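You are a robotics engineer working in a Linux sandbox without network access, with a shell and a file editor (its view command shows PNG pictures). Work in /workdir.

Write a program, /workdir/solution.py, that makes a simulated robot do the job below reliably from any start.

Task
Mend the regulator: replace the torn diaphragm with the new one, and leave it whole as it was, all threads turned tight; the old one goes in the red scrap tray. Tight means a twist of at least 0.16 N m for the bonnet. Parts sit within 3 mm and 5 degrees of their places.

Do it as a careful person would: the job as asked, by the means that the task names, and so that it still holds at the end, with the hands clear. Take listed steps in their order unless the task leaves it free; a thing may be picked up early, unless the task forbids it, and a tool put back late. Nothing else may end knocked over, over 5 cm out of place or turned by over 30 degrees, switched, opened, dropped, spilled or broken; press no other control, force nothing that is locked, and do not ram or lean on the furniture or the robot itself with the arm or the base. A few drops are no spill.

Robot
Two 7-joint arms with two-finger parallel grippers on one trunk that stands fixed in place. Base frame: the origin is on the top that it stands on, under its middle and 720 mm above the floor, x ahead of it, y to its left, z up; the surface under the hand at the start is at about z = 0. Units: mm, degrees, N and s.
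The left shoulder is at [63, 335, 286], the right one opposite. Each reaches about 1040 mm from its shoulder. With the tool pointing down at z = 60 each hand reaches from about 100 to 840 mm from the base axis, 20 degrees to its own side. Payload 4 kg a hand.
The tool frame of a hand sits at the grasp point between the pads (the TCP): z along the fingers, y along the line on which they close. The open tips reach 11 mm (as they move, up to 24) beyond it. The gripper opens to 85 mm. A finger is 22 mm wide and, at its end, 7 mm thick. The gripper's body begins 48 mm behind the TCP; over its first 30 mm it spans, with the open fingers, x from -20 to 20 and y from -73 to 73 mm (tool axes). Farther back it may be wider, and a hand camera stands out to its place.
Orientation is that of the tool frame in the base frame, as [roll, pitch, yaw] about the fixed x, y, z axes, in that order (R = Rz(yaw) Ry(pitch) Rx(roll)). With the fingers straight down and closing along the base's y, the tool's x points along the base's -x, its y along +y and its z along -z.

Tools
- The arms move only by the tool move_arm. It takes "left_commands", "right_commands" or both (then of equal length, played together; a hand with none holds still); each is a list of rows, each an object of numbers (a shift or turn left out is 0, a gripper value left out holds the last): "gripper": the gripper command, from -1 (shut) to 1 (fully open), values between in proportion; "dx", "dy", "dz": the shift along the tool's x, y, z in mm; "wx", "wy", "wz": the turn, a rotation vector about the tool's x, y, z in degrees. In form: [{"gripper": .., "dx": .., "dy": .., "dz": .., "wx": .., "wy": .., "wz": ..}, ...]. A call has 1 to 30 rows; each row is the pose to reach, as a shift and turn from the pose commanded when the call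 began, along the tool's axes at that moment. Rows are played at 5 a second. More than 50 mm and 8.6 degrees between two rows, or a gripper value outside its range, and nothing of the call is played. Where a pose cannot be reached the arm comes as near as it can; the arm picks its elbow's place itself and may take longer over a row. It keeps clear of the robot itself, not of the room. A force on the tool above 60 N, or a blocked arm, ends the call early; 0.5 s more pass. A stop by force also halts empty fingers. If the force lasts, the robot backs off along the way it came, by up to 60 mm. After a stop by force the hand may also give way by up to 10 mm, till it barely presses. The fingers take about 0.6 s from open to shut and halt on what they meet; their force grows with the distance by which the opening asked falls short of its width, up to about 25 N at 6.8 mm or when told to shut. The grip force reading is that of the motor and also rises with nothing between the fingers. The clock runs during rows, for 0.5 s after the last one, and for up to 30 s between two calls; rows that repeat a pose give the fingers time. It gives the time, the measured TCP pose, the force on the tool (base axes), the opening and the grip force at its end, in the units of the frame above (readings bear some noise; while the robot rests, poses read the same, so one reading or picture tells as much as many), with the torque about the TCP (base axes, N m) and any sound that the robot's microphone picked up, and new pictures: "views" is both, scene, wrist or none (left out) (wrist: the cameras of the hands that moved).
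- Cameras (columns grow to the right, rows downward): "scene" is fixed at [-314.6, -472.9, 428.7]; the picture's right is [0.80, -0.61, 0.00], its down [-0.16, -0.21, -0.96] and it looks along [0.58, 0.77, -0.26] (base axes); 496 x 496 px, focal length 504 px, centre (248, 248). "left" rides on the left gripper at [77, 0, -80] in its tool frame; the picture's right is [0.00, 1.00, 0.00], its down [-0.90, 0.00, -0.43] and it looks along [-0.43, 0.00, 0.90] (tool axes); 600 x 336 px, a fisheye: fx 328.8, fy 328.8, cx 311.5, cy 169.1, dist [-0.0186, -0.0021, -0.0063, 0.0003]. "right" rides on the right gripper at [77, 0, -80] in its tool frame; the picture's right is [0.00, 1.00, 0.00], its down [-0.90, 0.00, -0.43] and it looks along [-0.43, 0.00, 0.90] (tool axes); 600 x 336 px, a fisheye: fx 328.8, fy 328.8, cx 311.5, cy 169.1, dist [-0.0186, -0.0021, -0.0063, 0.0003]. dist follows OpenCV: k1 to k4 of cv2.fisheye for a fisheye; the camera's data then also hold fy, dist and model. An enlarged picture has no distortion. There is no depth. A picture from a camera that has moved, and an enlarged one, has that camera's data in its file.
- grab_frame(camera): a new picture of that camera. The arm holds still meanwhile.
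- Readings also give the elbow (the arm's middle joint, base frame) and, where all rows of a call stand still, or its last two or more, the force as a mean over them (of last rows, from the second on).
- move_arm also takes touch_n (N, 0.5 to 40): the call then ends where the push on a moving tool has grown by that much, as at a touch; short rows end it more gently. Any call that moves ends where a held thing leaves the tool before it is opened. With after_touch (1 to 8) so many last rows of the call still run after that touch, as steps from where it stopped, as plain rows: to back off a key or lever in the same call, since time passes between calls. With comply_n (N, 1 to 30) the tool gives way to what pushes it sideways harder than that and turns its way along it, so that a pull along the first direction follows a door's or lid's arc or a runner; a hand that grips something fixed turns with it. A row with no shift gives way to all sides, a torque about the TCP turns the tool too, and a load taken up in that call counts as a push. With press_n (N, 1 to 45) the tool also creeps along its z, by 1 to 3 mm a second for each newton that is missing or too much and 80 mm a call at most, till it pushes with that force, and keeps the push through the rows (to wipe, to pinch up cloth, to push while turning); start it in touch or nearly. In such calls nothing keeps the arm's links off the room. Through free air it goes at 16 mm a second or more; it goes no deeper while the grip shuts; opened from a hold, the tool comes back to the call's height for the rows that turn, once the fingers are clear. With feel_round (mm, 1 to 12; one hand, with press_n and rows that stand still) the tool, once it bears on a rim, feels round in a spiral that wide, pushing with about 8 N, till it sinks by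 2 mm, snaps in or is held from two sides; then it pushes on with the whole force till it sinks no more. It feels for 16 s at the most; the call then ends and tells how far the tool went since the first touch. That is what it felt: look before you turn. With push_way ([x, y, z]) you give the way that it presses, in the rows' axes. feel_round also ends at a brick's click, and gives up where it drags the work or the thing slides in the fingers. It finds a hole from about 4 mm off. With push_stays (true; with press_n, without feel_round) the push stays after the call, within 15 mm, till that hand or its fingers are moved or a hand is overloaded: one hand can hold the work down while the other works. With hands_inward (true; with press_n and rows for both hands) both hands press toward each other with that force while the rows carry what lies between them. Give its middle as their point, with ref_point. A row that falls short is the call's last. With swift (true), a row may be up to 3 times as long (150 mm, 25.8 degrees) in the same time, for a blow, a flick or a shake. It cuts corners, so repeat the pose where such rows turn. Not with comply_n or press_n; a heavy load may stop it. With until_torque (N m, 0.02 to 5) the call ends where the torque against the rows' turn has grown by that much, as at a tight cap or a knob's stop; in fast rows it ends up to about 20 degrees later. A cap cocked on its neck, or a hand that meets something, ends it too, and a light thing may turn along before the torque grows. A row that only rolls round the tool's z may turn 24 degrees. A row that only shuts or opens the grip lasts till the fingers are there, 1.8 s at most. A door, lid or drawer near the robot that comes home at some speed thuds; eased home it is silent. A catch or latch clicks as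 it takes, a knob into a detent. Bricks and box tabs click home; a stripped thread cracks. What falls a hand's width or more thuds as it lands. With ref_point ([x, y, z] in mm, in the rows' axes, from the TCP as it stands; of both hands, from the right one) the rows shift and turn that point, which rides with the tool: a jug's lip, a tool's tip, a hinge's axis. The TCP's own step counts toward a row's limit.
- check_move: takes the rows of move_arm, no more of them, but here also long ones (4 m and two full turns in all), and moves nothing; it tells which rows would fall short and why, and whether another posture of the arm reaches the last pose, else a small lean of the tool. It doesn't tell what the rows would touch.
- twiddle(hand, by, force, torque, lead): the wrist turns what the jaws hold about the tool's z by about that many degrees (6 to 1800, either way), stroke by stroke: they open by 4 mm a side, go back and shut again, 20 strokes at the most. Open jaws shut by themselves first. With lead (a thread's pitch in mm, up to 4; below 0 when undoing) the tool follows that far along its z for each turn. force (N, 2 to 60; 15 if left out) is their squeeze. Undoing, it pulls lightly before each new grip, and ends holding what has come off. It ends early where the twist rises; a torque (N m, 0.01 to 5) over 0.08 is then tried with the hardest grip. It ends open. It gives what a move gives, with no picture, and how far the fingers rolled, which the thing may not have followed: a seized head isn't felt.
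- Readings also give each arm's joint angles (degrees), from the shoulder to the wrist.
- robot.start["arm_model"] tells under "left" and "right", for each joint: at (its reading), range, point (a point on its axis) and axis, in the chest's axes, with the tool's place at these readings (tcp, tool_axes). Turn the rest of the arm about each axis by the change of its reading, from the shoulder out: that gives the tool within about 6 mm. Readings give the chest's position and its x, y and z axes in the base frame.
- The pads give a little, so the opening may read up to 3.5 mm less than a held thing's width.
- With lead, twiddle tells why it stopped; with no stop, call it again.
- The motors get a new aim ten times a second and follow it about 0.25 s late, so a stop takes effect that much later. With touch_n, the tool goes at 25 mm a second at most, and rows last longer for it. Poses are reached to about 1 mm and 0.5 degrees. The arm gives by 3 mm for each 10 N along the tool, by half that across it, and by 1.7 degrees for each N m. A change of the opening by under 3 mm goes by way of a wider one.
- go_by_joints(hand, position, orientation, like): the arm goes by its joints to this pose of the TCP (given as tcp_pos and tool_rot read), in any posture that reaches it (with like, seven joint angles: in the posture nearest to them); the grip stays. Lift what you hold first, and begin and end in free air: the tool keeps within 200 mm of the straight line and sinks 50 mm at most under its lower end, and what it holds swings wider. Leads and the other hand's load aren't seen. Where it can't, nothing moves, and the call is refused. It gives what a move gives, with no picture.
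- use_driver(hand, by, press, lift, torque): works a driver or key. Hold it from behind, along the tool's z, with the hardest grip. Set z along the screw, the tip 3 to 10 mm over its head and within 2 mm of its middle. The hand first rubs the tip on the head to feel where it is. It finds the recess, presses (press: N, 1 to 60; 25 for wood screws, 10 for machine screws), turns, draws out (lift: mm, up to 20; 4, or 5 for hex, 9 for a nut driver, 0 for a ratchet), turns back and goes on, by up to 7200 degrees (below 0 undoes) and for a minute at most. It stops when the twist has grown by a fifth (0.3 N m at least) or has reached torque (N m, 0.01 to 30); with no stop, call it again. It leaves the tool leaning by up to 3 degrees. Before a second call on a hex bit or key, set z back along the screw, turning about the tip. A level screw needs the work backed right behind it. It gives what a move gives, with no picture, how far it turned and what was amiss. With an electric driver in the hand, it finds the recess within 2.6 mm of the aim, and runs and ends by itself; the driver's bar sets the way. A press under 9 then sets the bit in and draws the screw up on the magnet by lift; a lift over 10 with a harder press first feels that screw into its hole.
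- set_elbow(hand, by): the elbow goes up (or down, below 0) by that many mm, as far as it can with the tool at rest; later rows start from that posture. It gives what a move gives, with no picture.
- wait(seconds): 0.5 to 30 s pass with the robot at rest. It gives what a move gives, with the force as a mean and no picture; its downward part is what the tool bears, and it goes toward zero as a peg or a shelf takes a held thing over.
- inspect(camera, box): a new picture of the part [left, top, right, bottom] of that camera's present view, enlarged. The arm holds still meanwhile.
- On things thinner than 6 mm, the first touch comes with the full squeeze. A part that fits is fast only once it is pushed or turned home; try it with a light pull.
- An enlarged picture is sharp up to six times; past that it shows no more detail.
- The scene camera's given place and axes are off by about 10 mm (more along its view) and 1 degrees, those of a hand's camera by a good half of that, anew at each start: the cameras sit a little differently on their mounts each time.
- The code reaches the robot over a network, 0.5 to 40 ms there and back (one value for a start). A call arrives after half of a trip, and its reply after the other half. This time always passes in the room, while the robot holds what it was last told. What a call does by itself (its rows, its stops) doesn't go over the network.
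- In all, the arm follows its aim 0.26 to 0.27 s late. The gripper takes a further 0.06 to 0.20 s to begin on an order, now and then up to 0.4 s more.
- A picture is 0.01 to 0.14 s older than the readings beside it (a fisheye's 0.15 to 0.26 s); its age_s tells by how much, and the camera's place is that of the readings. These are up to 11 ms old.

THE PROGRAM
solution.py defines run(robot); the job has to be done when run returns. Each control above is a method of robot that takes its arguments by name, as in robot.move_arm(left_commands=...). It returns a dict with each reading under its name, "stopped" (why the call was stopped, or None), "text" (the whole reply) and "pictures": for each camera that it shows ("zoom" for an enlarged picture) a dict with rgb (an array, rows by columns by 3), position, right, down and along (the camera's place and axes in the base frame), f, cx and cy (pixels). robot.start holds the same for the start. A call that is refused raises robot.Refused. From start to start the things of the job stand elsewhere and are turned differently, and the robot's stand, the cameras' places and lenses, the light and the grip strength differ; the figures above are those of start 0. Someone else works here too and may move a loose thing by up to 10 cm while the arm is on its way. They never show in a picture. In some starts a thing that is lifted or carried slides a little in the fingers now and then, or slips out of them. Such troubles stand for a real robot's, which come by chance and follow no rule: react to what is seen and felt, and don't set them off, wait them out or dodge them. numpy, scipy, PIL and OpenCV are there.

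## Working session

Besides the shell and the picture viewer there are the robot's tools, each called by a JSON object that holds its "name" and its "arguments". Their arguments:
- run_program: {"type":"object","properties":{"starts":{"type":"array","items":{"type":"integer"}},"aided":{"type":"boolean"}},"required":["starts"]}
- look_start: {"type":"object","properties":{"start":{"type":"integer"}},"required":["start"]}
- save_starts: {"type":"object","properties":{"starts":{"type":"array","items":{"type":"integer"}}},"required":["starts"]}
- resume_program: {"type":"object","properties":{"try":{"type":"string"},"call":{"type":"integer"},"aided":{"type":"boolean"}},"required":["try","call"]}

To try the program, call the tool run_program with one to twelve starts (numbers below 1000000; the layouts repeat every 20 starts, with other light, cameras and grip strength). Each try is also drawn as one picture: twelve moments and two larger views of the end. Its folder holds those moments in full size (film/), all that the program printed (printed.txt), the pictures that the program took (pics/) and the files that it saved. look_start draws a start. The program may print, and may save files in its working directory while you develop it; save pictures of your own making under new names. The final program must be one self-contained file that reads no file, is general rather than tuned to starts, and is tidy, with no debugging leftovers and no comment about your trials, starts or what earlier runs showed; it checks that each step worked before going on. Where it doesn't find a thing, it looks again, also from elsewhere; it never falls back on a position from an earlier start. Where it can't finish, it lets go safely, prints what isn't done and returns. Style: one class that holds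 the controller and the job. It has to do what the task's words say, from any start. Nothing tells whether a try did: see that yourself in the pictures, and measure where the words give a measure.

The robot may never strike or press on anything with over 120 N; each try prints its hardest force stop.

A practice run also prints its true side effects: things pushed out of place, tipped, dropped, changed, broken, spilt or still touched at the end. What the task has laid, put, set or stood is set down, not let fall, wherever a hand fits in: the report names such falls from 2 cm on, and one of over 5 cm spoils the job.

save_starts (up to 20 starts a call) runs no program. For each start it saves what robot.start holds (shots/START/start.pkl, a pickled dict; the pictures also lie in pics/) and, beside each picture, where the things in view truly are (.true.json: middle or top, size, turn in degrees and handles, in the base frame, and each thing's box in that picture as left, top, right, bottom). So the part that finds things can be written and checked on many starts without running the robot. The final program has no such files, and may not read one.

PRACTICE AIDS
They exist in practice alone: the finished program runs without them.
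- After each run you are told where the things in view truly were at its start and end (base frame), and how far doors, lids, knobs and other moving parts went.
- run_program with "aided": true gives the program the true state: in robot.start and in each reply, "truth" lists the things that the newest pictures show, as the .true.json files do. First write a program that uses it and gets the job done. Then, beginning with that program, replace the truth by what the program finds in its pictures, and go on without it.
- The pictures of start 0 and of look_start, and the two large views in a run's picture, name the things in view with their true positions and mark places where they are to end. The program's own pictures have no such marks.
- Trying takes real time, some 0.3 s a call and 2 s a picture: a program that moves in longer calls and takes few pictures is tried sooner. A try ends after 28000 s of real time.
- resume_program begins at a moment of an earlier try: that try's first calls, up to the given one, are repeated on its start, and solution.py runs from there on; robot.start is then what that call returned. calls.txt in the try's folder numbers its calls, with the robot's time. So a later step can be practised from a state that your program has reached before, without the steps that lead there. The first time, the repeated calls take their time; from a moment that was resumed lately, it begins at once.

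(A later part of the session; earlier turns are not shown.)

{"name": "run_program", "arguments": {"starts": [1,2,3,4], "aided": true}}

```text
start 1: the program crashed; ended at 117 s after 95 calls; force stops 4, the hardest at 60 N; side effects: none; picture: runs/010_start1/film.png
truly, at the start (base frame, mm): diaphragm middle [363.0, 86.0, 11.0], turned 114.0 degrees; bonnet middle [295.0, 65.0, 88.0], turned -90.0 degrees; red scrap tray top [320.0, 230.0, 4.0], turned -90.0 degrees; dust cap middle [595.0, 600.0, 355.0], turned 0.0 degrees; regulator leaflet middle [566.0, 82.0, 133.0], turned -89.0 degrees; gas meter middle [660.0, 585.0, 220.0], turned 0.0 degrees; scrap tray middle [320.0, 230.0, 12.0], turned -90.0 degrees; pulse sensor middle [230.0, -230.0, 28.0], turned -90.0 degrees
truly, at the end (base frame, mm): diaphragm middle [363.0, 86.0, 11.0], turned 114.0 degrees; bonnet middle [295.0, 65.0, 92.0], turned 46.0 degrees; red scrap tray top [320.0, 230.0, 4.0], turned -90.0 degrees; regulator leaflet middle [566.0, 82.0, 133.0], turned -89.0 degrees; scrap tray middle [320.0, 230.0, 12.0], turned -90.0 degrees; dust cap middle [595.0, 600.0, 355.0], turned 0.0 degrees
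 [107.2   5.8  14.1] tilt 0 op 0.3 32.3
   SLID bonnet 81.5 tcp [272.5 -58.5  91.1] off [125.1   6.    8.6] tilt 0 op 0.3 32.3
   SLID bonnet 82.4 tcp [270.4 -67.6  90.9] off [134.4   6.9   9.1] tilt 0 op 0.3 32.2
   DROPPED bonnet {'name': 'bonnet', 'centre': [295.0, 65.0, 92.0], 'size': [58.0, 58.0, 74.0], 'yaw': 29.0, 'tilt': 0, 'foot_top_z': [55.0, 129.0]} [270.4 -67.6  90.9]
   held bonnet 92.7 tcp [295.3  65.2 109.5] off [-0.4 -0.1 17.5] tilt 0 op 32.9 40.1
   SLID bonnet 94.0 tcp [293.1  61.5 134.3] off [ 5.6 -0.1 42.1] tilt 0 op 32.9 39.9
   !! 94.9 [289.2, 55.1, 147.6] ['stopped in row 3 (right hand): the force on the tool passed its limit at 60 N (the readings are from after the stop); the commanded pose is now the measured one']
   SLID bonnet 94.9 tcp [289.2  55.1 147.6] off [12.2  0.2 55.5] tilt 0 op 32.9 40.2
   DROPPED bonnet {'name': 'bonnet', 'centre': [295.0, 65.0, 92.0], 'size': [58.0, 58.0, 74.0], 'yaw': 25.0, 'tilt': 0, 'foot_top_z': [55.0, 129.0]} [289.2  55.1 147.6]
   elbow [49, 28, -15, 93, 8, 60, -7] -> [49, 28, -15, 93, 8, 60, -7] 97.5
   held bonnet 105.1 tcp [295.2  65.2 109.3] off [-0.3 -0.1 17.3] tilt 0 op 32.8 40.6
   !! 106.2 [293.6, 62.5, 118.5] ['stopped in row 4 (right hand): the force on the tool passed its limit at 60 N (the readings are from after the stop); the commanded pose is now the measured one']
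   SLID bonnet 106.2 tcp [293.6  62.5 118.5] off [ 3.2 -0.1 26.5] tilt 0 op 32.8 40.4
   !! 107.5 [284.8, 24.5, 133.4] ['stopped in row 4 (right hand): the held thing left the tool; the commanded pose is now the measured one']
   SLID bonnet 107.5 tcp [284.8  24.5 133.4] off [ 39.7 -13.   41.4] tilt 0 op 0.0 33.2
   DROPPED bonnet {'name': 'bonnet', 'centre': [295.0, 65.0, 92.0], 'size': [58.0, 58.0, 74.0], 'yaw': 46.0, 'tilt': 0, 'foot_top_z': [55.0, 129.0]} [284.8  24.5 133.4]
Traceback (most recent call last):
  File "solution.py", line 146, in run
    h.bring('range spring',40,40,sp[1],0,92)
    ~~~~~~~^^^^^^^^^^^^^^^^^^^^^^^^^^^^^^^^^
  File "solution.py", line 111, in bring
    if not have: s.take(n,dz,w)
                 ~~~~~~^^^^^^^^
  File "solution.py", line 93, in take
    if t is None: raise RuntimeError('lost '+n)
                  ^^^^^^^^^^^^^^^^^^^^^^^^^^^^^
RuntimeError: lost range spring

start 2: the program ran to its end; ended at 226 s after 179 calls; force stops 0; side effects: none; picture: runs/010_start2/film.png
truly, at the start (base frame, mm): diaphragm middle [208.0, 169.0, 11.0], turned 81.0 degrees; bonnet middle [215.0, 55.0, 88.0], turned 180.0 degrees; red scrap tray top [380.0, 30.0, 4.0], turned -180.0 degrees; yellow hose middle [610.0, 307.0, 4.0]; yellow hose plug middle [582.0, 206.0, 8.0], turned -180.0 degrees; regulator leaflet middle [155.0, -163.0, 133.0], turned -180.0 degrees; yellow hose plug middle [638.0, 206.0, 8.0], turned 180.0 degrees; scrap tray middle [380.0, 30.0, 12.0], turned -180.0 degrees; green hose plug middle [690.0, 206.0, 8.0], turned -180.0 degrees; green hose middle [718.0, 307.0, 4.0]
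truly, at the end (base frame, mm): diaphragm middle [215.0, 55.0, 69.0], turned 76.0 degrees; bonnet middle [215.0, 55.0, 93.0], turned -92.0 degrees; torn diaphragm middle [366.0, 30.0, 15.0], turned 161.0 degrees; red scrap tray top [380.0, 30.0, 4.0], turned 180.0 degrees; regulator leaflet middle [154.0, -170.0, 133.0], turned 179.0 degrees; scrap tray middle [380.0, 30.0, 12.0], turned 180.0 degrees; pulse sensor middle [-80.0, 120.0, 28.0], turned -180.0 degrees; yellow hose plug middle [582.0, 206.0, 8.0], turned -180.0 degrees
grip 41.9 [0.02, -0.02, -0.28]
pull 4 -7.84 [55.0, 129.0] [48, 32, -28, 108, 21, 44, 71]
pull 5 -4.49 [56.0, 130.0] [47, 33, -30, 108, 22, 45, 69]
pull 6 -1.36 [58.0, 132.0] [46, 33, -32, 108, 24, 46, 68]
   held bonnet 106.7 tcp [215.6  55.  170.1] off [ 0.5 -0.1 18.1] tilt 0 op 32.7 41.6
bonnet set [216.0, -45.0, 37.0] 0 [0.0, 74.0] want [215. -45.] 0
   left [216.0, -45.0, 37.0] 0 [0.0, 74.0]
   elbow [55, 24, -18, 102, 8, 56, -8] -> [55, 23, -18, 102, 8, 56, -8] 119.1
   held range spring 124.9 tcp [215.   55.3 102.8] off [-0.2  0.1 19.8] tilt 0 op 20.4 41.9
range spring set [165.0, 175.0, 20.0] 0 [0.0, 40.0] want [165. 175.] 0
   left [165.0, 175.0, 20.0] 0 [0.0, 40.0]
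   elbow [55, 23, -18, 102, 8, 56, -8] -> [55, 23, -18, 102, 8, 56, -8] 138.1
   held torn diaphragm 144.6 tcp [215.1  55.2  90.8] off [-0.3  0.1 21.8] tilt 0 op 12.0 41.5
torn diaphragm set [366.0, 30.0, 15.0] 0 [4.0, 26.0] want [365.  30.] 4
   left [366.0, 30.0, 15.0] 0 [4.0, 26.0]
   elbow [63, 36, -19, 80, 12, 66, -10] -> [72, 34, -2, 81, 1, 64, -1] 160.4
   held diaphragm 168.0 tcp [207.6 169.1  32.1] off [-0.3 -0.5 21.1] tilt 1 op 12.0 41.6
diaphragm set [215.0, 55.0, 69.0] 1 [58.0, 81.0] want [215.  55.] 58
   left [215.0, 55.0, 69.0] 0 [58.0, 80.0]
   held range spring 189.7 tcp [166.  175.   39.8] off [-0.  -0.  19.8] tilt 0 op 19.8 42.2
range spring set [215.0, 55.0, 83.0] 0 [63.0, 103.0] want [215.  55.] 63
   left [215.0, 55.0, 83.0] 0 [63.0, 103.0]
   held bonnet 213.3 tcp [215.7 -45.6  54.1] off [ 0.6 -0.1 17.1] tilt 0 op 32.6 40.9
bonnet set [215.0, 55.0, 93.0] 0 [56.0, 130.0] want [215.  55.] 56
   left [215.0, 55.0, 93.0] 0 [56.0, 130.0]
elbow min 571.3

start 3: the program crashed; ended at 116 s after 93 calls; force stops 2, the hardest at 71 N; side effects: none; picture: runs/010_start3/film.png
truly, at the start (base frame, mm): diaphragm middle [224.0, 46.0, 11.0], turned -174.0 degrees; bonnet middle [295.0, 115.0, 88.0], turned -90.0 degrees; red scrap tray top [320.0, 280.0, 4.0], turned -90.0 degrees; dust cap middle [595.0, 650.0, 355.0], turned 0.0 degrees; gas meter middle [660.0, 635.0, 220.0], turned 0.0 degrees; regulator leaflet middle [540.0, 197.0, 133.0], turned -94.0 degrees; dust cap middle [725.0, 650.0, 355.0], turned 0.0 degrees; scrap tray middle [320.0, 280.0, 12.0], turned -90.0 degrees; pulse sensor middle [230.0, -180.0, 28.0], turned -90.0 degrees; yellow hose plug middle [144.0, 482.0, 8.0], turned -90.0 degrees
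truly, at the end (base frame, mm): diaphragm middle [224.0, 46.0, 11.0], turned -174.0 degrees; bonnet middle [295.0, 115.0, 92.0], turned 170.0 degrees; red scrap tray top [320.0, 280.0, 4.0], turned -90.0 degrees; regulator leaflet middle [540.0, 197.0, 133.0], turned -94.0 degrees; scrap tray middle [320.0, 280.0, 12.0], turned -90.0 degrees; dust cap middle [595.0, 650.0, 355.0], turned 0.0 degrees
.0] ['stopped in row 4 (right hand): the arm was blocked; the commanded pose is now the measured one']
   SLID bonnet 90.0 tcp [292.1 109.  125. ] off [ 8.7 -0.2 33.5] tilt 0 op 33.3 44.4
   !! 91.4 [330.7, 56.5, 142.6] ['stopped in row 5 (right hand): the held thing left the tool; the commanded pose is now the measured one']
   SLID bonnet 91.4 tcp [330.7  56.5 142.6] off [ 29.3 -64.3  47.6] tilt 0 op 0.0 35.8
   DROPPED bonnet {'name': 'bonnet', 'centre': [295.0, 115.0, 92.0], 'size': [58.0, 58.0, 74.0], 'yaw': 97.0, 'tilt': 0, 'foot_top_z': [55.0, 129.0]} [330.7  56.5 142.6]
   held bonnet 99.2 tcp [295.  114.9 110.2] off [ 0.1 -0.1 18.2] tilt 0 op 32.8 45.3
   !! 100.9 [291.1, 108.0, 129.8] ['stopped in row 3 (right hand): the arm was blocked; the commanded pose is now the measured one']
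   SLID bonnet 100.9 tcp [291.1 108.  129.8] off [10.2  0.2 37.3] tilt 0 op 32.8 44.6
   !! 102.2 [290.4, 105.8, 130.8] ['stopped in row 4 (right hand): the force on the tool passed its limit at 71 N (the readings are from after the stop); the commanded pose is now the measured one']
   SLID bonnet 102.2 tcp [290.4 105.8 130.8] off [ 9.8  0.4 38.9] tilt 0 op 33.1 44.8
   !! 103.8 [328.4, 41.5, 107.0] ['stopped in row 6 (right hand): the held thing left the tool; the commanded pose is now the measured one']
   SLID bonnet 103.8 tcp [328.4  41.5 107. ] off [ 37.1 -71.3  16.6] tilt 0 op 0.0 32.6
   SLID bonnet 104.7 tcp [345.4   7.3  95.5] off [  53.6 -106.     5.9] tilt 0 op 0.0 32.7
   SLID bonnet 105.7 tcp [352.9  -8.1  91.7] off [  61.1 -121.5    2.5] tilt 0 op 0.0 32.9
   SLID bonnet 106.6 tcp [356.3 -15.1  87.1] off [  64.6 -128.6   -2. ] tilt 0 op 0.0 32.8
   DROPPED bonnet {'name': 'bonnet', 'centre': [295.0, 115.0, 92.0], 'size': [58.0, 58.0, 74.0], 'yaw': 170.0, 'tilt': 0, 'foot_top_z': [55.0, 129.0]} [356.3 -15.1  87.1]
Traceback (most recent call last):
  File "solution.py", line 146, in run
    h.bring('range spring',40,40,sp[1],0,92)
    ~~~~~~~^^^^^^^^^^^^^^^^^^^^^^^^^^^^^^^^^
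  File "solution.py", line 111, in bring
    if not have: s.take(n,dz,w)
                 ~~~~~~^^^^^^^^
  File "solution.py", line 93, in take
    if t is None: raise RuntimeError('lost '+n)
                  ^^^^^^^^^^^^^^^^^^^^^^^^^^^^^
RuntimeError: lost range spring

start 4: the program ran to its end; ended at 239 s after 181 calls; force stops 0; side effects: none; picture: runs/010_start4/film.png
truly, at the start (base frame, mm): diaphragm middle [87.0, -29.0, 11.0], turned 158.0 degrees; bonnet middle [245.0, 165.0, 88.0], turned -90.0 degrees; red scrap tray top [270.0, 330.0, 4.0], turned -90.0 degrees; dust cap middle [545.0, 700.0, 355.0], turned 0.0 degrees; regulator leaflet middle [538.0, 181.0, 133.0], turned -90.0 degrees; gas meter middle [610.0, 685.0, 220.0], turned 0.0 degrees; dust cap middle [675.0, 700.0, 355.0], turned 0.0 degrees; pulse sensor middle [180.0, -130.0, 28.0], turned -90.0 degrees; scrap tray middle [270.0, 330.0, 12.0], turned -90.0 degrees
truly, at the end (base frame, mm): diaphragm middle [245.0, 164.0, 69.0], turned 173.0 degrees; bonnet middle [245.0, 165.0, 93.0], turned -7.0 degrees; torn diaphragm middle [270.0, 315.0, 15.0], turned -87.0 degrees; red scrap tray top [270.0, 330.0, 4.0], turned -90.0 degrees; scrap tray middle [270.0, 330.0, 12.0], turned -90.0 degrees; regulator leaflet middle [538.0, 181.0, 133.0], turned -90.0 degrees; pulse sensor middle [180.0, -130.0, 28.0], turned -90.0 degrees; dust cap middle [545.0, 700.0, 355.0], turned 0.0 degrees; yellow hose plug middle [94.0, 532.0, 8.0], turned -90.0 degrees
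.73 [56.0, 130.0] [47, 48, -40, 84, 33, 60, 65]
pull 6 -1.44 [57.0, 132.0] [47, 47, -40, 84, 32, 61, 66]
   held bonnet 102.2 tcp [244.2 165.8 170.3] off [-1.1 -0.4 18.3] tilt 0 op 32.5 43.2
bonnet set [215.0, 37.0, 37.0] 0 [0.0, 74.0] want [215.  35.] 0
   left [215.0, 37.0, 37.0] 0 [0.0, 74.0]
   elbow [58, 37, -20, 79, 13, 66, -10] -> [66, 36, -6, 79, 4, 65, -3] 118.3
   held range spring 126.2 tcp [244.8 164.4 103.1] off [ 0.6  0.  20.1] tilt 0 op 20.9 43.5
range spring set [316.0, 35.0, 20.0] 0 [0.0, 40.0] want [315.  35.] 0
   left [316.0, 35.0, 20.0] 0 [0.0, 40.0]
   held torn diaphragm 148.8 tcp [246.  164.9  90.9] off [ 0.1 -0.1 21.9] tilt 0 op 12.1 43.9
torn diaphragm set [270.0, 315.0, 15.0] 0 [4.0, 26.0] want [270. 315.] 4
   left [270.0, 315.0, 15.0] 0 [4.0, 26.0]
   !! 166.8 [87.8, -28.6, 39.2] ["right hand out of reach, approached as far as the arm can: row 2 (row 2: the arm would meet the robot's body; short by 6.0 mm and 0.0 degrees)"]
   !! 167.5 [87.8, -28.4, 39.5] ["right hand out of reach, approached as far as the arm can: row 1 (row 1: the arm would meet the robot's body; short by 4.0 mm and 0.0 degrees)"]
   !! 168.3 [87.8, -28.4, 39.5] ["right hand out of reach, approached as far as the arm can: row 1 (row 1: the arm would meet the robot's body; short by 3.0 mm and 0.0 degrees)"]
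   !! 169.1 [87.8, -28.4, 39.4] ["right hand out of reach, approached as far as the arm can: row 1 (row 1: the arm would meet the robot's body; short by 4.0 mm and 0.0 degrees)"]
   held diaphragm 171.2 tcp [ 87.8 -28.5  39.5] off [-1.7  0.2 28.5] tilt 0 op 11.8 43.4
diaphragm set [245.0, 165.0, 71.0] 0 [60.0, 83.0] want [245. 165.] 58
   !! 190.1 [245.8, 165.0, 98.0] ['the right tool went since the first touch: [0.4, -1.8, -1.8]', 'stopped in row 3 (right hand): it sank and bears again, or is held from two sides; the commanded pose is now the measured one']
   SLID diaphragm 190.1 tcp [245.8 165.   98. ] off [-1.7 -0.1 28. ] tilt 2 op 11.8 44.2
diaphragm felt [245.0, 164.0, 70.0] 2 [58.0, 81.0]
   left [245.0, 164.0, 69.0] 0 [58.0, 80.0]
   held range spring 202.5 tcp [316.5  35.8  39.9] off [-1.   0.  19.9] tilt 0 op 21.0 44.1
range spring set [245.0, 165.0, 83.0] 0 [63.0, 103.0] want [245. 165.] 63
   left [245.0, 165.0, 83.0] 0 [63.0, 103.0]
   held bonnet 227.6 tcp [215.1  37.5  55.4] off [-0.6  0.2 18.4] tilt 0 op 32.5 43.2
bonnet set [245.0, 165.0, 93.0] 0 [56.0, 130.0] want [245. 165.] 56
   left [245.0, 165.0, 93.0] 0 [56.0, 130.0]
elbow min 457.9
```

```bash
cd /workdir; for d in $(ls -d runs/* | tail -4); do echo == $d; cat $d/printed.txt | grep -v 'elbow \[\|   held\|   left'| cut -c1-260 | head -24; done
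```

```text
== runs/010_start1
grip 40.4 [-0.02, 0.02, -0.29]
pull 4 -2.12 [55.0, 129.0] [39, 38, -31, 100, 25, 49, 69]
   !! 76.2 [295.1, 64.8, 124.1] ['stopped in row 4 (right hand): the force on the tool passed its limit at 60 N (the readings are from after the stop); the commanded pose is now the measured one']
   !! 78.0 [297.5, 55.1, 133.3] ['stopped in row 7 (right hand): the force on the tool passed its limit at 60 N (the readings are from after the stop); the commanded pose is now the measured one']
   SLID bonnet 78.0 tcp [297.5  55.1 133.3] off [ 6.2 -1.  42.1] tilt 0 op 33.1 40.9
   !! 79.6 [283.5, -6.6, 109.3] ['stopped in row 6 (right hand): the held thing left the tool; the commanded pose is now the measured one']
   SLID bonnet 79.6 tcp [283.5  -6.6 109.3] off [71.   1.8 22.7] tilt 0 op 0.3 32.4
   SLID bonnet 80.5 tcp [274.9 -41.2  97.9] off [107.2   5.8  14.1] tilt 0 op 0.3 32.3
   SLID bonnet 81.5 tcp [272.5 -58.5  91.1] off [125.1   6.    8.6] tilt 0 op 0.3 32.3
   SLID bonnet 82.4 tcp [270.4 -67.6  90.9] off [134.4   6.9   9.1] tilt 0 op 0.3 32.2
   DROPPED bonnet {'name': 'bonnet', 'centre': [295.0, 65.0, 92.0], 'size': [58.0, 58.0, 74.0], 'yaw': 29.0, 'tilt': 0, 'foot_top_z': [55.0, 129.0]} [270.4 -67.6  90.9]
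   SLID bonnet 94.0 tcp [293.1  61.5 134.3] off [ 5.6 -0.1 42.1] tilt 0 op 32.9 39.9
   !! 94.9 [289.2, 55.1, 147.6] ['stopped in row 3 (right hand): the force on the tool passed its limit at 60 N (the readings are from after the stop); the commanded pose is now the measured one']
   SLID bonnet 94.9 tcp [289.2  55.1 147.6] off [12.2  0.2 55.5] tilt 0 op 32.9 40.2
   DROPPED bonnet {'name': 'bonnet', 'centre': [295.0, 65.0, 92.0], 'size': [58.0, 58.0, 74.0], 'yaw': 25.0, 'tilt': 0, 'foot_top_z': [55.0, 129.0]} [289.2  55.1 147.6]
   !! 106.2 [293.6, 62.5, 118.5] ['stopped in row 4 (right hand): the force on the tool passed its limit at 60 N (the readings are from after the stop); the commanded pose is now the measured one']
   SLID bonnet 106.2 tcp [293.6  62.5 118.5] off [ 3.2 -0.1 26.5] tilt 0 op 32.8 40.4
   !! 107.5 [284.8, 24.5, 133.4] ['stopped in row 4 (right hand): the held thing left the tool; the commanded pose is now the measured one']
   SLID bonnet 107.5 tcp [284.8  24.5 133.4] off [ 39.7 -13.   41.4] tilt 0 op 0.0 33.2
   DROPPED bonnet {'name': 'bonnet', 'centre': [295.0, 65.0, 92.0], 'size': [58.0, 58.0, 74.0], 'yaw': 46.0, 'tilt': 0, 'foot_top_z': [55.0, 129.0]} [284.8  24.5 133.4]
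Traceback (most recent call last):
== runs/010_start2
grip 41.9 [0.02, -0.02, -0.28]
pull 4 -7.84 [55.0, 129.0] [48, 32, -28, 108, 21, 44, 71]
pull 5 -4.49 [56.0, 130.0] [47, 33, -30, 108, 22, 45, 69]
pull 6 -1.36 [58.0, 132.0] [46, 33, -32, 108, 24, 46, 68]
bonnet set [216.0, -45.0, 37.0] 0 [0.0, 74.0] want [215. -45.] 0
range spring set [165.0, 175.0, 20.0] 0 [0.0, 40.0] want [165. 175.] 0
torn diaphragm set [366.0, 30.0, 15.0] 0 [4.0, 26.0] want [365.  30.] 4
diaphragm set [215.0, 55.0, 69.0] 1 [58.0, 81.0] want [215.  55.] 58
range spring set [215.0, 55.0, 83.0] 0 [63.0, 103.0] want [215.  55.] 63
bonnet set [215.0, 55.0, 93.0] 0 [56.0, 130.0] want [215.  55.] 56
elbow min 571.3
== runs/010_start3
grip 44.9 [0.0, -0.01, -0.32]
pull 4 -2.04 [55.0, 129.0] [45, 42, -29, 90, 24, 54, 71]
   !! 75.7 [295.8, 114.8, 114.1] ['stopped in row 3 (right hand): the force on the tool passed its limit at 60 N (the readings are from after the stop); the commanded pose is now the measured one']
   !! 77.4 [317.3, 73.1, 131.9] ['stopped in row 6 (right hand): the held thing left the tool; the commanded pose is now the measured one']
   SLID bonnet 77.4 tcp [317.3  73.1 131.9] off [47.2  0.8 41.2] tilt 0 op 0.0 32.9
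   DROPPED bonnet {'name': 'bonnet', 'centre': [295.0, 115.0, 91.0], 'size': [58.0, 58.0, 74.0], 'yaw': -5.0, 'tilt': 0, 'foot_top_z': [54.0, 128.0]} [317.3  73.1 131.9]
   !! 90.0 [292.1, 109.0, 125.0] ['stopped in row 4 (right hand): the arm was blocked; the commanded pose is now the measured one']
   SLID bonnet 90.0 tcp [292.1 109.  125. ] off [ 8.7 -0.2 33.5] tilt 0 op 33.3 44.4
   !! 91.4 [330.7, 56.5, 142.6] ['stopped in row 5 (right hand): the held thing left the tool; the commanded pose is now the measured one']
   SLID bonnet 91.4 tcp [330.7  56.5 142.6] off [ 29.3 -64.3  47.6] tilt 0 op 0.0 35.8
   DROPPED bonnet {'name': 'bonnet', 'centre': [295.0, 115.0, 92.0], 'size': [58.0, 58.0, 74.0], 'yaw': 97.0, 'tilt': 0, 'foot_top_z': [55.0, 129.0]} [330.7  56.5 142.6]
   !! 100.9 [291.1, 108.0, 129.8] ['stopped in row 3 (right hand): the arm was blocked; the commanded pose is now the measured one']
   SLID bonnet 100.9 tcp [291.1 108.  129.8] off [10.2  0.2 37.3] tilt 0 op 32.8 44.6
   !! 102.2 [290.4, 105.8, 130.8] ['stopped in row 4 (right hand): the force on the tool passed its limit at 71 N (the readings are from after the stop); the commanded pose is now the measured one']
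   SLID bonnet 102.2 tcp [290.4 105.8 130.8] off [ 9.8  0.4 38.9] tilt 0 op 33.1 44.8
   !! 103.8 [328.4, 41.5, 107.0] ['stopped in row 6 (right hand): the held thing left the tool; the commanded pose is now the measured one']
   SLID bonnet 103.8 tcp [328.4  41.5 107. ] off [ 37.1 -71.3  16.6] tilt 0 op 0.0 32.6
   SLID bonnet 104.7 tcp [345.4   7.3  95.5] off [  53.6 -106.     5.9] tilt 0 op 0.0 32.7
   SLID bonnet 105.7 tcp [352.9  -8.1  91.7] off [  61.1 -121.5    2.5] tilt 0 op 0.0 32.9
   SLID bonnet 106.6 tcp [356.3 -15.1  87.1] off [  64.6 -128.6   -2. ] tilt 0 op 0.0 32.8
   DROPPED bonnet {'name': 'bonnet', 'centre': [295.0, 115.0, 92.0], 'size': [58.0, 58.0, 74.0], 'yaw': 170.0, 'tilt': 0, 'foot_top_z': [55.0, 129.0]} [356.3 -15.1  87.1]
Traceback (most recent call last):
== runs/010_start4
grip 41.9 [-0.03, 0.01, -0.26]
pull 4 -3.99 [55.0, 129.0] [51, 45, -33, 85, 27, 58, 69]
pull 5 -6.73 [56.0, 130.0] [47, 48, -40, 84, 33, 60, 65]
pull 6 -1.44 [57.0, 132.0] [47, 47, -40, 84, 32, 61, 66]
bonnet set [215.0, 37.0, 37.0] 0 [0.0, 74.0] want [215.  35.] 0
range spring set [316.0, 35.0, 20.0] 0 [0.0, 40.0] want [315.  35.] 0
torn diaphragm set [270.0, 315.0, 15.0] 0 [4.0, 26.0] want [270. 315.] 4
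   !! 166.8 [87.8, -28.6, 39.2] ["right hand out of reach, approached as far as the arm can: row 2 (row 2: the arm would meet the robot's body; short by 6.0 mm and 0.0 degrees)"]
   !! 167.5 [87.8, -28.4, 39.5] ["right hand out of reach, approached as far as the arm can: row 1 (row 1: the arm would meet the robot's body; short by 4.0 mm and 0.0 degrees)"]
   !! 168.3 [87.8, -28.4, 39.5] ["right hand out of reach, approached as far as the arm can: row 1 (row 1: the arm would meet the robot's body; short by 3.0 mm and 0.0 degrees)"]
   !! 169.1 [87.8, -28.4, 39.4] ["right hand out of reach, approached as far as the arm can: row 1 (row 1: the arm would meet the robot's body; short by 4.0 mm and 0.0 degrees)"]
diaphragm set [245.0, 165.0, 71.0] 0 [60.0, 83.0] want [245. 165.] 58
   !! 190.1 [245.8, 165.0, 98.0] ['the right tool went since the first touch: [0.4, -1.8, -1.8]', 'stopped in row 3 (right hand): it sank and bears again, or is held from two sides; the commanded pose is now the measured one']
   SLID diaphragm 190.1 tcp [245.8 165.   98. ] off [-1.7 -0.1 28. ] tilt 2 op 11.8 44.2
diaphragm felt [245.0, 164.0, 70.0] 2 [58.0, 81.0]
range spring set [245.0, 165.0, 83.0] 0 [63.0, 103.0] want [245. 165.] 63
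bonnet set [245.0, 165.0, 93.0] 0 [56.0, 130.0] want [245. 165.] 56
elbow min 457.9
```

```bash
cd /workdir && ls && cat lib.py && cat probe.py
```

```text
g_right.png
g_scene.png
lib.py
pics
probe.py
probe1.py
runs
sheet.py
shots
solution.py
start0
t.png
import numpy as np, cv2, pickle
from scipy.spatial.transform import Rotation as Rot
def Rdown(yaw, tilt=0.0):
    return Rot.from_euler('z',yaw,degrees=True).as_matrix()@np.diag([-1.,1,-1])@Rot.from_euler('y',tilt,degrees=True).as_matrix()
def G(w): return float(np.clip(w/85*2-1,-1,1))
class H:
    def __init__(s,robot,h):
        s.r=robot; s.last=robot.start; s.h=h; s.v=True
    def pose(s):
        h=s.h
        return np.array(s.last[h+'_tcp_pos'],float),Rot.from_euler('xyz',s.last[h+'_tool_rot'],degrees=True).as_matrix()
    def rows(s,rows,**kw):
        s.last=s.r.move_arm(**{s.h+'_commands':rows},**kw); s.show(); return s.last
    def go(s,p,R=None,grip=None,step=40,hold=0,**kw):
        p0,R0=s.pose(); R=R0 if R is None else R; p=np.array(p,float)
        rv=Rot.from_matrix(R0.T@R).as_rotvec(degrees=True); d=R0.T@(p-p0)
        n=int(max(1,np.ceil(np.linalg.norm(d)/step),np.ceil(np.linalg.norm(rv)/8)))
        if n+hold>30:
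            pm=(p+p0)/2; Rm=R0@Rot.from_rotvec(rv/2,degrees=True).as_matrix()
            s.go(pm,Rm,grip,step); return s.go(p,R,grip,step,hold,**kw)
        rows=[]
        for k in list(range(1,n+1))+[n]*hold:
            r=dict(zip(('dx','dy','dz','wx','wy','wz'),map(float,np.r_[d,rv]*k/n)))
            if grip is not None: r['gripper']=grip
            rows.append(r)
        return s.rows(rows,**kw)
    def fine(s,p,R,n=3,**kw):
        s.go(p,R,hold=2,**kw)
        for i in range(n):
            if np.linalg.norm(s.pose()[0]-p)<0.5: break
            s.go(s.pose()[0]+0.5*(p-s.pose()[0]),hold=1)
    def grip(s,g,n=3,**kw): return s.rows([{'gripper':g}]*n,**kw)
    def turn(s,a,lead=0,step=20,hold=0,**kw):
        n=int(np.ceil(abs(a)/step))
        return s.rows([{'wz':a*k/n,'dz':lead*a*k/n/360} for k in list(range(1,n+1))+[n]*hold],**kw)
    def show(s):
        l=s.last;h=s.h
        if s.v: print(l['clock'],l[h+'_tcp_pos'],l[h+'_tool_rot'],'F',l.get(h+'_mean force',l[h+'_contact_force']),'T',l[h+'_torque'],'op',l[h+'_opening'],l[h+'_finger_force'],'J',[round(j) for j in l[h+'_joint angles']],*[x[:150].replace('the force on the tool changed by as much as was asked; the commanded pose now lies on the row\'s line, as far along as the tool got','TOUCH') for x in [y.replace('the force on the tool changed by as much as was asked; the commanded pose now lies on the row\'s line, as far along as the tool got','TOUCH') for y in l['text'].split('\n')] if not x.startswith(('left_','right_','chest','clock','right joints','left joints'))])
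    def tr(s,*names):
        rep=s.r.grab_frame(camera=s.h)
        d={}
        for t in rep.get('truth') or []:
            d[t['name']]=t
            if t['name'] in names: print('   T',t['name'],t['centre'],'yaw',t['yaw'],'tilt',t['tilt'],t['foot_top_z'])
        return d

    def t(s,*names):
        for t in s.last.get('truth') or []:
            if t['name'] in names: print('   T',t['name'],t['centre'],'yaw',t['yaw'],'tilt',t['tilt'],t['foot_top_z'])
    def tw(s,**kw):
        s.last=s.r.twiddle(hand=s.h,**kw); print(kw); s.show(); s.t('bonnet')
A=np.array
def wrap(a): return (a+180)%360-180
def nat(p): return np.degrees(np.arctan2(p[1]+330,p[0]-60))-180
class J(H):
    held=None; zmin=999; ncall=0
    def th(s,n,look=False):
        if look: s.last2=s.r.grab_frame(camera=s.h); src=s.last2
        else: src=s.last
        for t in src.get('truth') or []:
            if t['name']==n: return t
    def mv(s,p,yaw=None,**kw):
        p=A(p,float); p0,R0=s.pose(); y0=np.degrees(np.arctan2(-R0[1,0],-R0[0,0])); y0=nat(p0)+wrap(y0-nat(p0))
        if yaw is None: yaw=y0
        if abs(yaw-y0)>150: s.go((p+p0)/2,Rdown((yaw+y0)/2),**kw)
        s.go(p,Rdown(yaw),**kw)
    def up(s):
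        if abs(s.last['right_joint angles'][2])>15:
            a=s.last['right_joint angles']; s.last=s.r.set_elbow(hand='right',by=300); print('   elbow',[round(x) for x in a],'->',[round(x) for x in s.last['right_joint angles']],s.last['clock'])
    def rows(s,rows,**kw):
        s.ncall+=1
        if s.ncall>400: raise RuntimeError('too long')
        r=H.rows(s,rows,**kw); s.zmin=min(s.zmin,r['right_elbow'][2])
        extra=[x[:200] for x in r['text'].split('\n') if not x.startswith(('left_','right_','chest','clock','right joints','left joints','hardest','stops so')) and 'as was asked' not in x]
        if extra: print('   !!',r['clock'],r[s.h+'_tcp_pos'],extra)
        if s.held:
            t=s.th(s.held)
            if t:
                p,R=s.pose(); o=R.T@(A(t['centre'])-p)
                if s.o is None or np.linalg.norm(o-s.o)>1.6 or abs(t['tilt']-s.tl)>1:
                    print('   held' if s.o is None else '   SLID',s.held,r['clock'],'tcp',p,'off',o.round(1),'tilt',t['tilt'],'op',r[s.h+'_opening'],r[s.h+'_finger_force']); s.o=o; s.tl=t['tilt']
        return r
    def can(s,c,z,yaw):
        p0,R0=s.pose()
        rows=[dict(zip(('dx','dy','dz','wx','wy','wz'),map(float,np.r_[R0.T@(A(p)-p0),Rot.from_matrix(R0.T@Rdown(yaw)).as_rotvec(degrees=True)]))) for p in ([c[0],c[1],190],[c[0],c[1],z])]
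        return 'every row' in s.r.check_move(**{s.h+'_commands':rows})['text']
    def take(s,n,dz,w):
        for k in range(3):
            s.go([*s.pose()[0][:2],max(190,s.pose()[0][2])],grip=G(w))
            t=s.th(n,True)
            for q in ([250,0,350],[200,-60,350],[350,120,350]):
                if t is None: s.mv(q,nat(q)+(90 if q[0]==200 else 0)); t=s.th(n,True)
            if t is None: raise RuntimeError('lost '+n)
            c=A(t['centre']); z=t['foot_top_z'][0]+dz
            if t['tilt']>10: print('LYING',t); s.r.grab_frame(camera='scene'); s.mv([c[0],c[1],150],views='wrist'); raise RuntimeError('lying')
            for yaw in nat(c)+A([0,-30,30,-60,60,90,-90]):
                if s.can(c,z,yaw): break
            R=Rdown(yaw); s.mv([c[0],c[1],190],yaw); s.up(); s.go([c[0],c[1],t['foot_top_z'][1]+35],R)
            t2=s.th(n,True)
            if t2 is None or np.linalg.norm(A(t2['centre'])-c)>1.5: print('   MOVED',n,c,t2 and t2['centre']); continue
            s.fine(A([c[0],c[1],z]),R,step=15); s.grip(-1); s.th(n,True); s.held=n; s.o=None; s.grip(-1,1)
            if s.last[s.h+'_opening']>5: return
            print('   missed',n,s.th(n))
    def ok(s):
        t=s.th(s.held,s.last[s.h+'_opening']<5 or s.th(s.held) is None)
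        if s.last[s.h+'_opening']<5 or t is None or np.linalg.norm(A(t['centre'])-s.pose()[0])>50:
            print('   DROPPED',s.held,t,s.pose()[0]); s.held=None; s.r.grab_frame(camera='scene'); return False
        return True
    def bring(s,n,dz,w,xy,zf,zc,ins=False,have=False):
        for k in range(3):
            if not have: s.take(n,dz,w)
            have=False
            s.go([*s.pose()[0][:2],zc+dz],step=20)
            if not s.ok(): continue
            s.mv([*xy,zc+dz],nat(xy),step=20)
            if not s.ok(): continue
            t=s.th(n,True); off=A(t['centre'])-s.pose()[0]; dz2=s.pose()[0][2]-t['foot_top_z'][0]
            tgt=A([xy[0]-(off[0] if abs(off[0])>1 else 0),xy[1]-(off[1] if abs(off[1])>1 else 0),zf+dz2+(20 if n=='range spring' and ins else 9)])
            s.fine(tgt,Rdown(nat(xy)),step=20)
            if not s.ok(): continue
            s.go([*tgt[:2],zf+dz2-3],step=1.5,touch_n=6 if ins else 2)
            t=s.th(n); print(n,'set',t['centre'],t['tilt'],t['foot_top_z'],'want',xy,zf)
            if ins and t['foot_top_z'][0]>zf+1.2:
                s.rows([{}]*3,press_n=10,feel_round=3); t=s.th(n,True); print(n,'felt',t['centre'],t['tilt'],t['foot_top_z'])
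            s.held=None; s.grip(G(w)); t=s.th(n); print('   left',t['centre'],t['tilt'],t['foot_top_z']); return
def run(robot):
    l=H(robot,'left'); l.v=False; l.go([*l.pose()[0][:2],480]); l.go([200,560,480])
    h=J(robot,'right'); h.last=l.last; h.v=False
    T={t['name']:t for t in robot.start['truth']}
    h.go([*h.pose()[0][:2],380]); h.mv([250,50,380],-120); h.up()
    b=A(T['bonnet']['centre'])[:2]; tr_=A(T['red scrap tray']['top'])[:2]; d=A(T['diaphragm']['centre'])[:2]
    u=(tr_-b)/np.linalg.norm(tr_-b); u=np.round(u); v=A([u[1],-u[0]])
    sp=sorted([b-u*a+v*c for a,c in ((130,-30),(130,70),(50,-120),(-50,-120),(0,-190),(0,100))],key=lambda q:(np.linalg.norm(q-d)<85)+2*(np.linalg.norm(q)<140))
    y=nat(b); h.mv([*b,200],y,grip=G(52)); h.up(); h.turn(90,step=23); h.fine(A([*b,106]),Rdown(y-90))
    for k in range(9):
        h.grip(-1)
        if k==0: h.turn(-6,step=3); h.show(); print('grip',h.last['right_finger_force'],h.last['right_torque'])
        h.turn(-180+6*(k==0),lead=1.5,step=15)
        if k>=4:
            h.go(h.pose()[0]+[0,0,2],hold=3); f=h.last['right_mean force'][2]; print('pull',k,f,h.th('bonnet')['foot_top_z'],[round(x) for x in h.last['right_joint angles']])
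            if f>-3: break
            h.go(h.pose()[0]+[0,0,f*0.3])
        z=h.pose()[0][2]; h.grip(G(52)); h.turn(180,step=23); h.fine(A([*b,z]),Rdown(y-90))
    h.held='bonnet'; h.o=None
    h.bring('bonnet',55,55,sp[0],0,115,have=True)
    h.bring('range spring',40,40,sp[1],0,92)
    h.bring('torn diaphragm',32.5,30,tr_-u*15,4,85)
    h.bring('diaphragm',32.5,30,b,58,85,True)
    h.bring('range spring',40,40,b,63,92,True)
    h.bring('bonnet',55,55,b,56,115,True)
    h.go([*b,200]); print('elbow min',h.zmin)
```

```bash
cd /workdir && ls runs && ls runs/010_start2 runs/010_start2/pics | head -40 && cat sheet.py && cat start0/pics/000_right.json
```

```text
002_start0
003_start0
004_start0
005_start0
006_start0
007_start0
008_start0
009_start1
009_start2
009_start3
009_start4
009_start5
009_start6
010_start1
010_start2
010_start3
010_start4
runs/010_start2:
calls.txt
film
film.png
pics
printed.txt
solution.py

runs/010_start2/pics:
000_left.json
000_left.png
000_right.json
000_right.png
000_scene.json
000_scene.png
085_right.json
085_right.png
091_right.json
091_right.png
096_right.json
096_right.png
101_right.json
101_right.png
105_right.json
105_right.png
112_right.json
112_right.png
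118_right.json
118_right.png
123_right.json
123_right.png
128_right.json
128_right.png
137_right.json
137_right.png
143_right.json
143_right.png
149_right.json
149_right.png
154_right.json
import cv2,glob,numpy as np,sys,os
def sheet(fs,n=3,w=600,out='t.png'):
    ims=[]
    for f in fs:
        im=cv2.imread(f); s=w/max(im.shape[:2]); im=cv2.resize(im,None,fx=s,fy=s,interpolation=cv2.INTER_AREA if s<1 else cv2.INTER_CUBIC)
        cv2.putText(im,'/'.join(f.split('/')[-3:])[:-4].replace('/pics',''),(3,16),0,0.55,(0,255,255),1); ims.append(im)
    rows=[]
    for i in range(0,len(ims),n):
        r=ims[i:i+n]; H=max(x.shape[0] for x in r); c=np.zeros((H,w*n,3),np.uint8)
        for k,x in enumerate(r): c[:x.shape[0],k*w:k*w+x.shape[1]]=x
        rows.append(c)
    cv2.imwrite(out,np.vstack(rows))
if __name__=='__main__':
    sheet(sys.argv[3:],int(sys.argv[1]),int(sys.argv[2]))
{"position": [299.0, -9.9, 435.8], "right": [0.0015, 1.0, -0.0002], "down": [0.903, -0.0013, 0.4298], "along": [0.4298, -0.0008, -0.903], "f": 328.8, "cx": 311.5, "cy": 169.1, "fy": 328.8, "dist": [-0.0186, -0.0021, -0.0063, 0.0003], "model": "fisheye", "age_s": 0.179}
```

```bash
cd /workdir && ls runs/00[2-8]*/pics | head -150 | tr '\n' ' '; python3 sheet.py 3 500 runs/002_start0/pics/008_zoom.png runs/004_start0/pics/030_zoom.png runs/004_start0/pics/032_zoom.png runs/004_start0/pics/033_zoom.png runs/005_start0/pics/044_zoom.png runs/005_start0/pics/057_zoom.png runs/005_start0/pics/066_zoom.png runs/005_start0/pics/079_zoom.png runs/006_start0/pics/205_zoom.png
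```

```text
runs/002_start0/pics: 000_left.json 000_left.png 000_right.json 000_right.png 000_scene.json 000_scene.png 001_zoom.json 001_zoom.png 002_right.json 002_right.png 003_zoom.json 003_zoom.png 004_zoom.json 004_zoom.png 005_zoom.json 005_zoom.png 006_zoom.json 006_zoom.png 007_right.json 007_right.png 008_zoom.json 008_zoom.png 009_right.json 009_right.png 009_scene.json 009_scene.png 010_zoom.json 010_zoom.png  runs/003_start0/pics: 000_left.json 000_left.png 000_right.json 000_right.png 000_scene.json 000_scene.png 001_right.json 001_right.png 002_right.json 002_right.png 003_right.json 003_right.png 003_scene.json 003_scene.png 006_scene.json 006_scene.png 009_scene.json 009_scene.png 010_right.json 010_right.png  runs/004_start0/pics: 019_right.json 019_right.png 020_right.json 020_right.png 020_scene.json 020_scene.png 021_zoom.json 021_zoom.png 025_right.json 025_right.png 028_right.json 028_right.png 029_right.json 029_right.png 030_zoom.json 030_zoom.png 031_right.json 031_right.png 032_zoom.json 032_zoom.png 033_zoom.json 033_zoom.png  runs/005_start0/pics: 034_right.json 034_right.png 043_right.json 043_right.png 044_zoom.json 044_zoom.png 048_right.json 048_right.png 052_right.json 052_right.png 057_zoom.json 057_zoom.png 065_right.json 065_right.png 066_zoom.json 066_zoom.png 071_right.json 071_right.png 074_right.json 074_right.png 079_zoom.json 079_zoom.png 080_zoom.json 080_zoom.png  runs/006_start0/pics: 081_zoom.json 081_zoom.png 085_right.json 085_right.png 089_zoom.json 089_zoom.png 095_right.json 095_right.png 096_zoom.json 096_zoom.png 104_right.json 104_right.png 109_right.json 109_right.png 114_right.json 114_right.png 121_right.json 121_right.png 122_zoom.json 122_zoom.png 130_right.json 130_right.png 138_right.json 138_right.png 139_zoom.json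 139_zoom.png 154_right.json 154_right.png 162_right.json 162_right.png 169_right.json 169_right.png 177_right.json 177_right.png 185_right.json 185_right.png 194_right.json 194_right.png 195_zoom.json 195_zoom.png 205_zoom.json 205_zoom.png 210_right.json 210_right.png 215_right.json 215_right.png 222_right.json 
```

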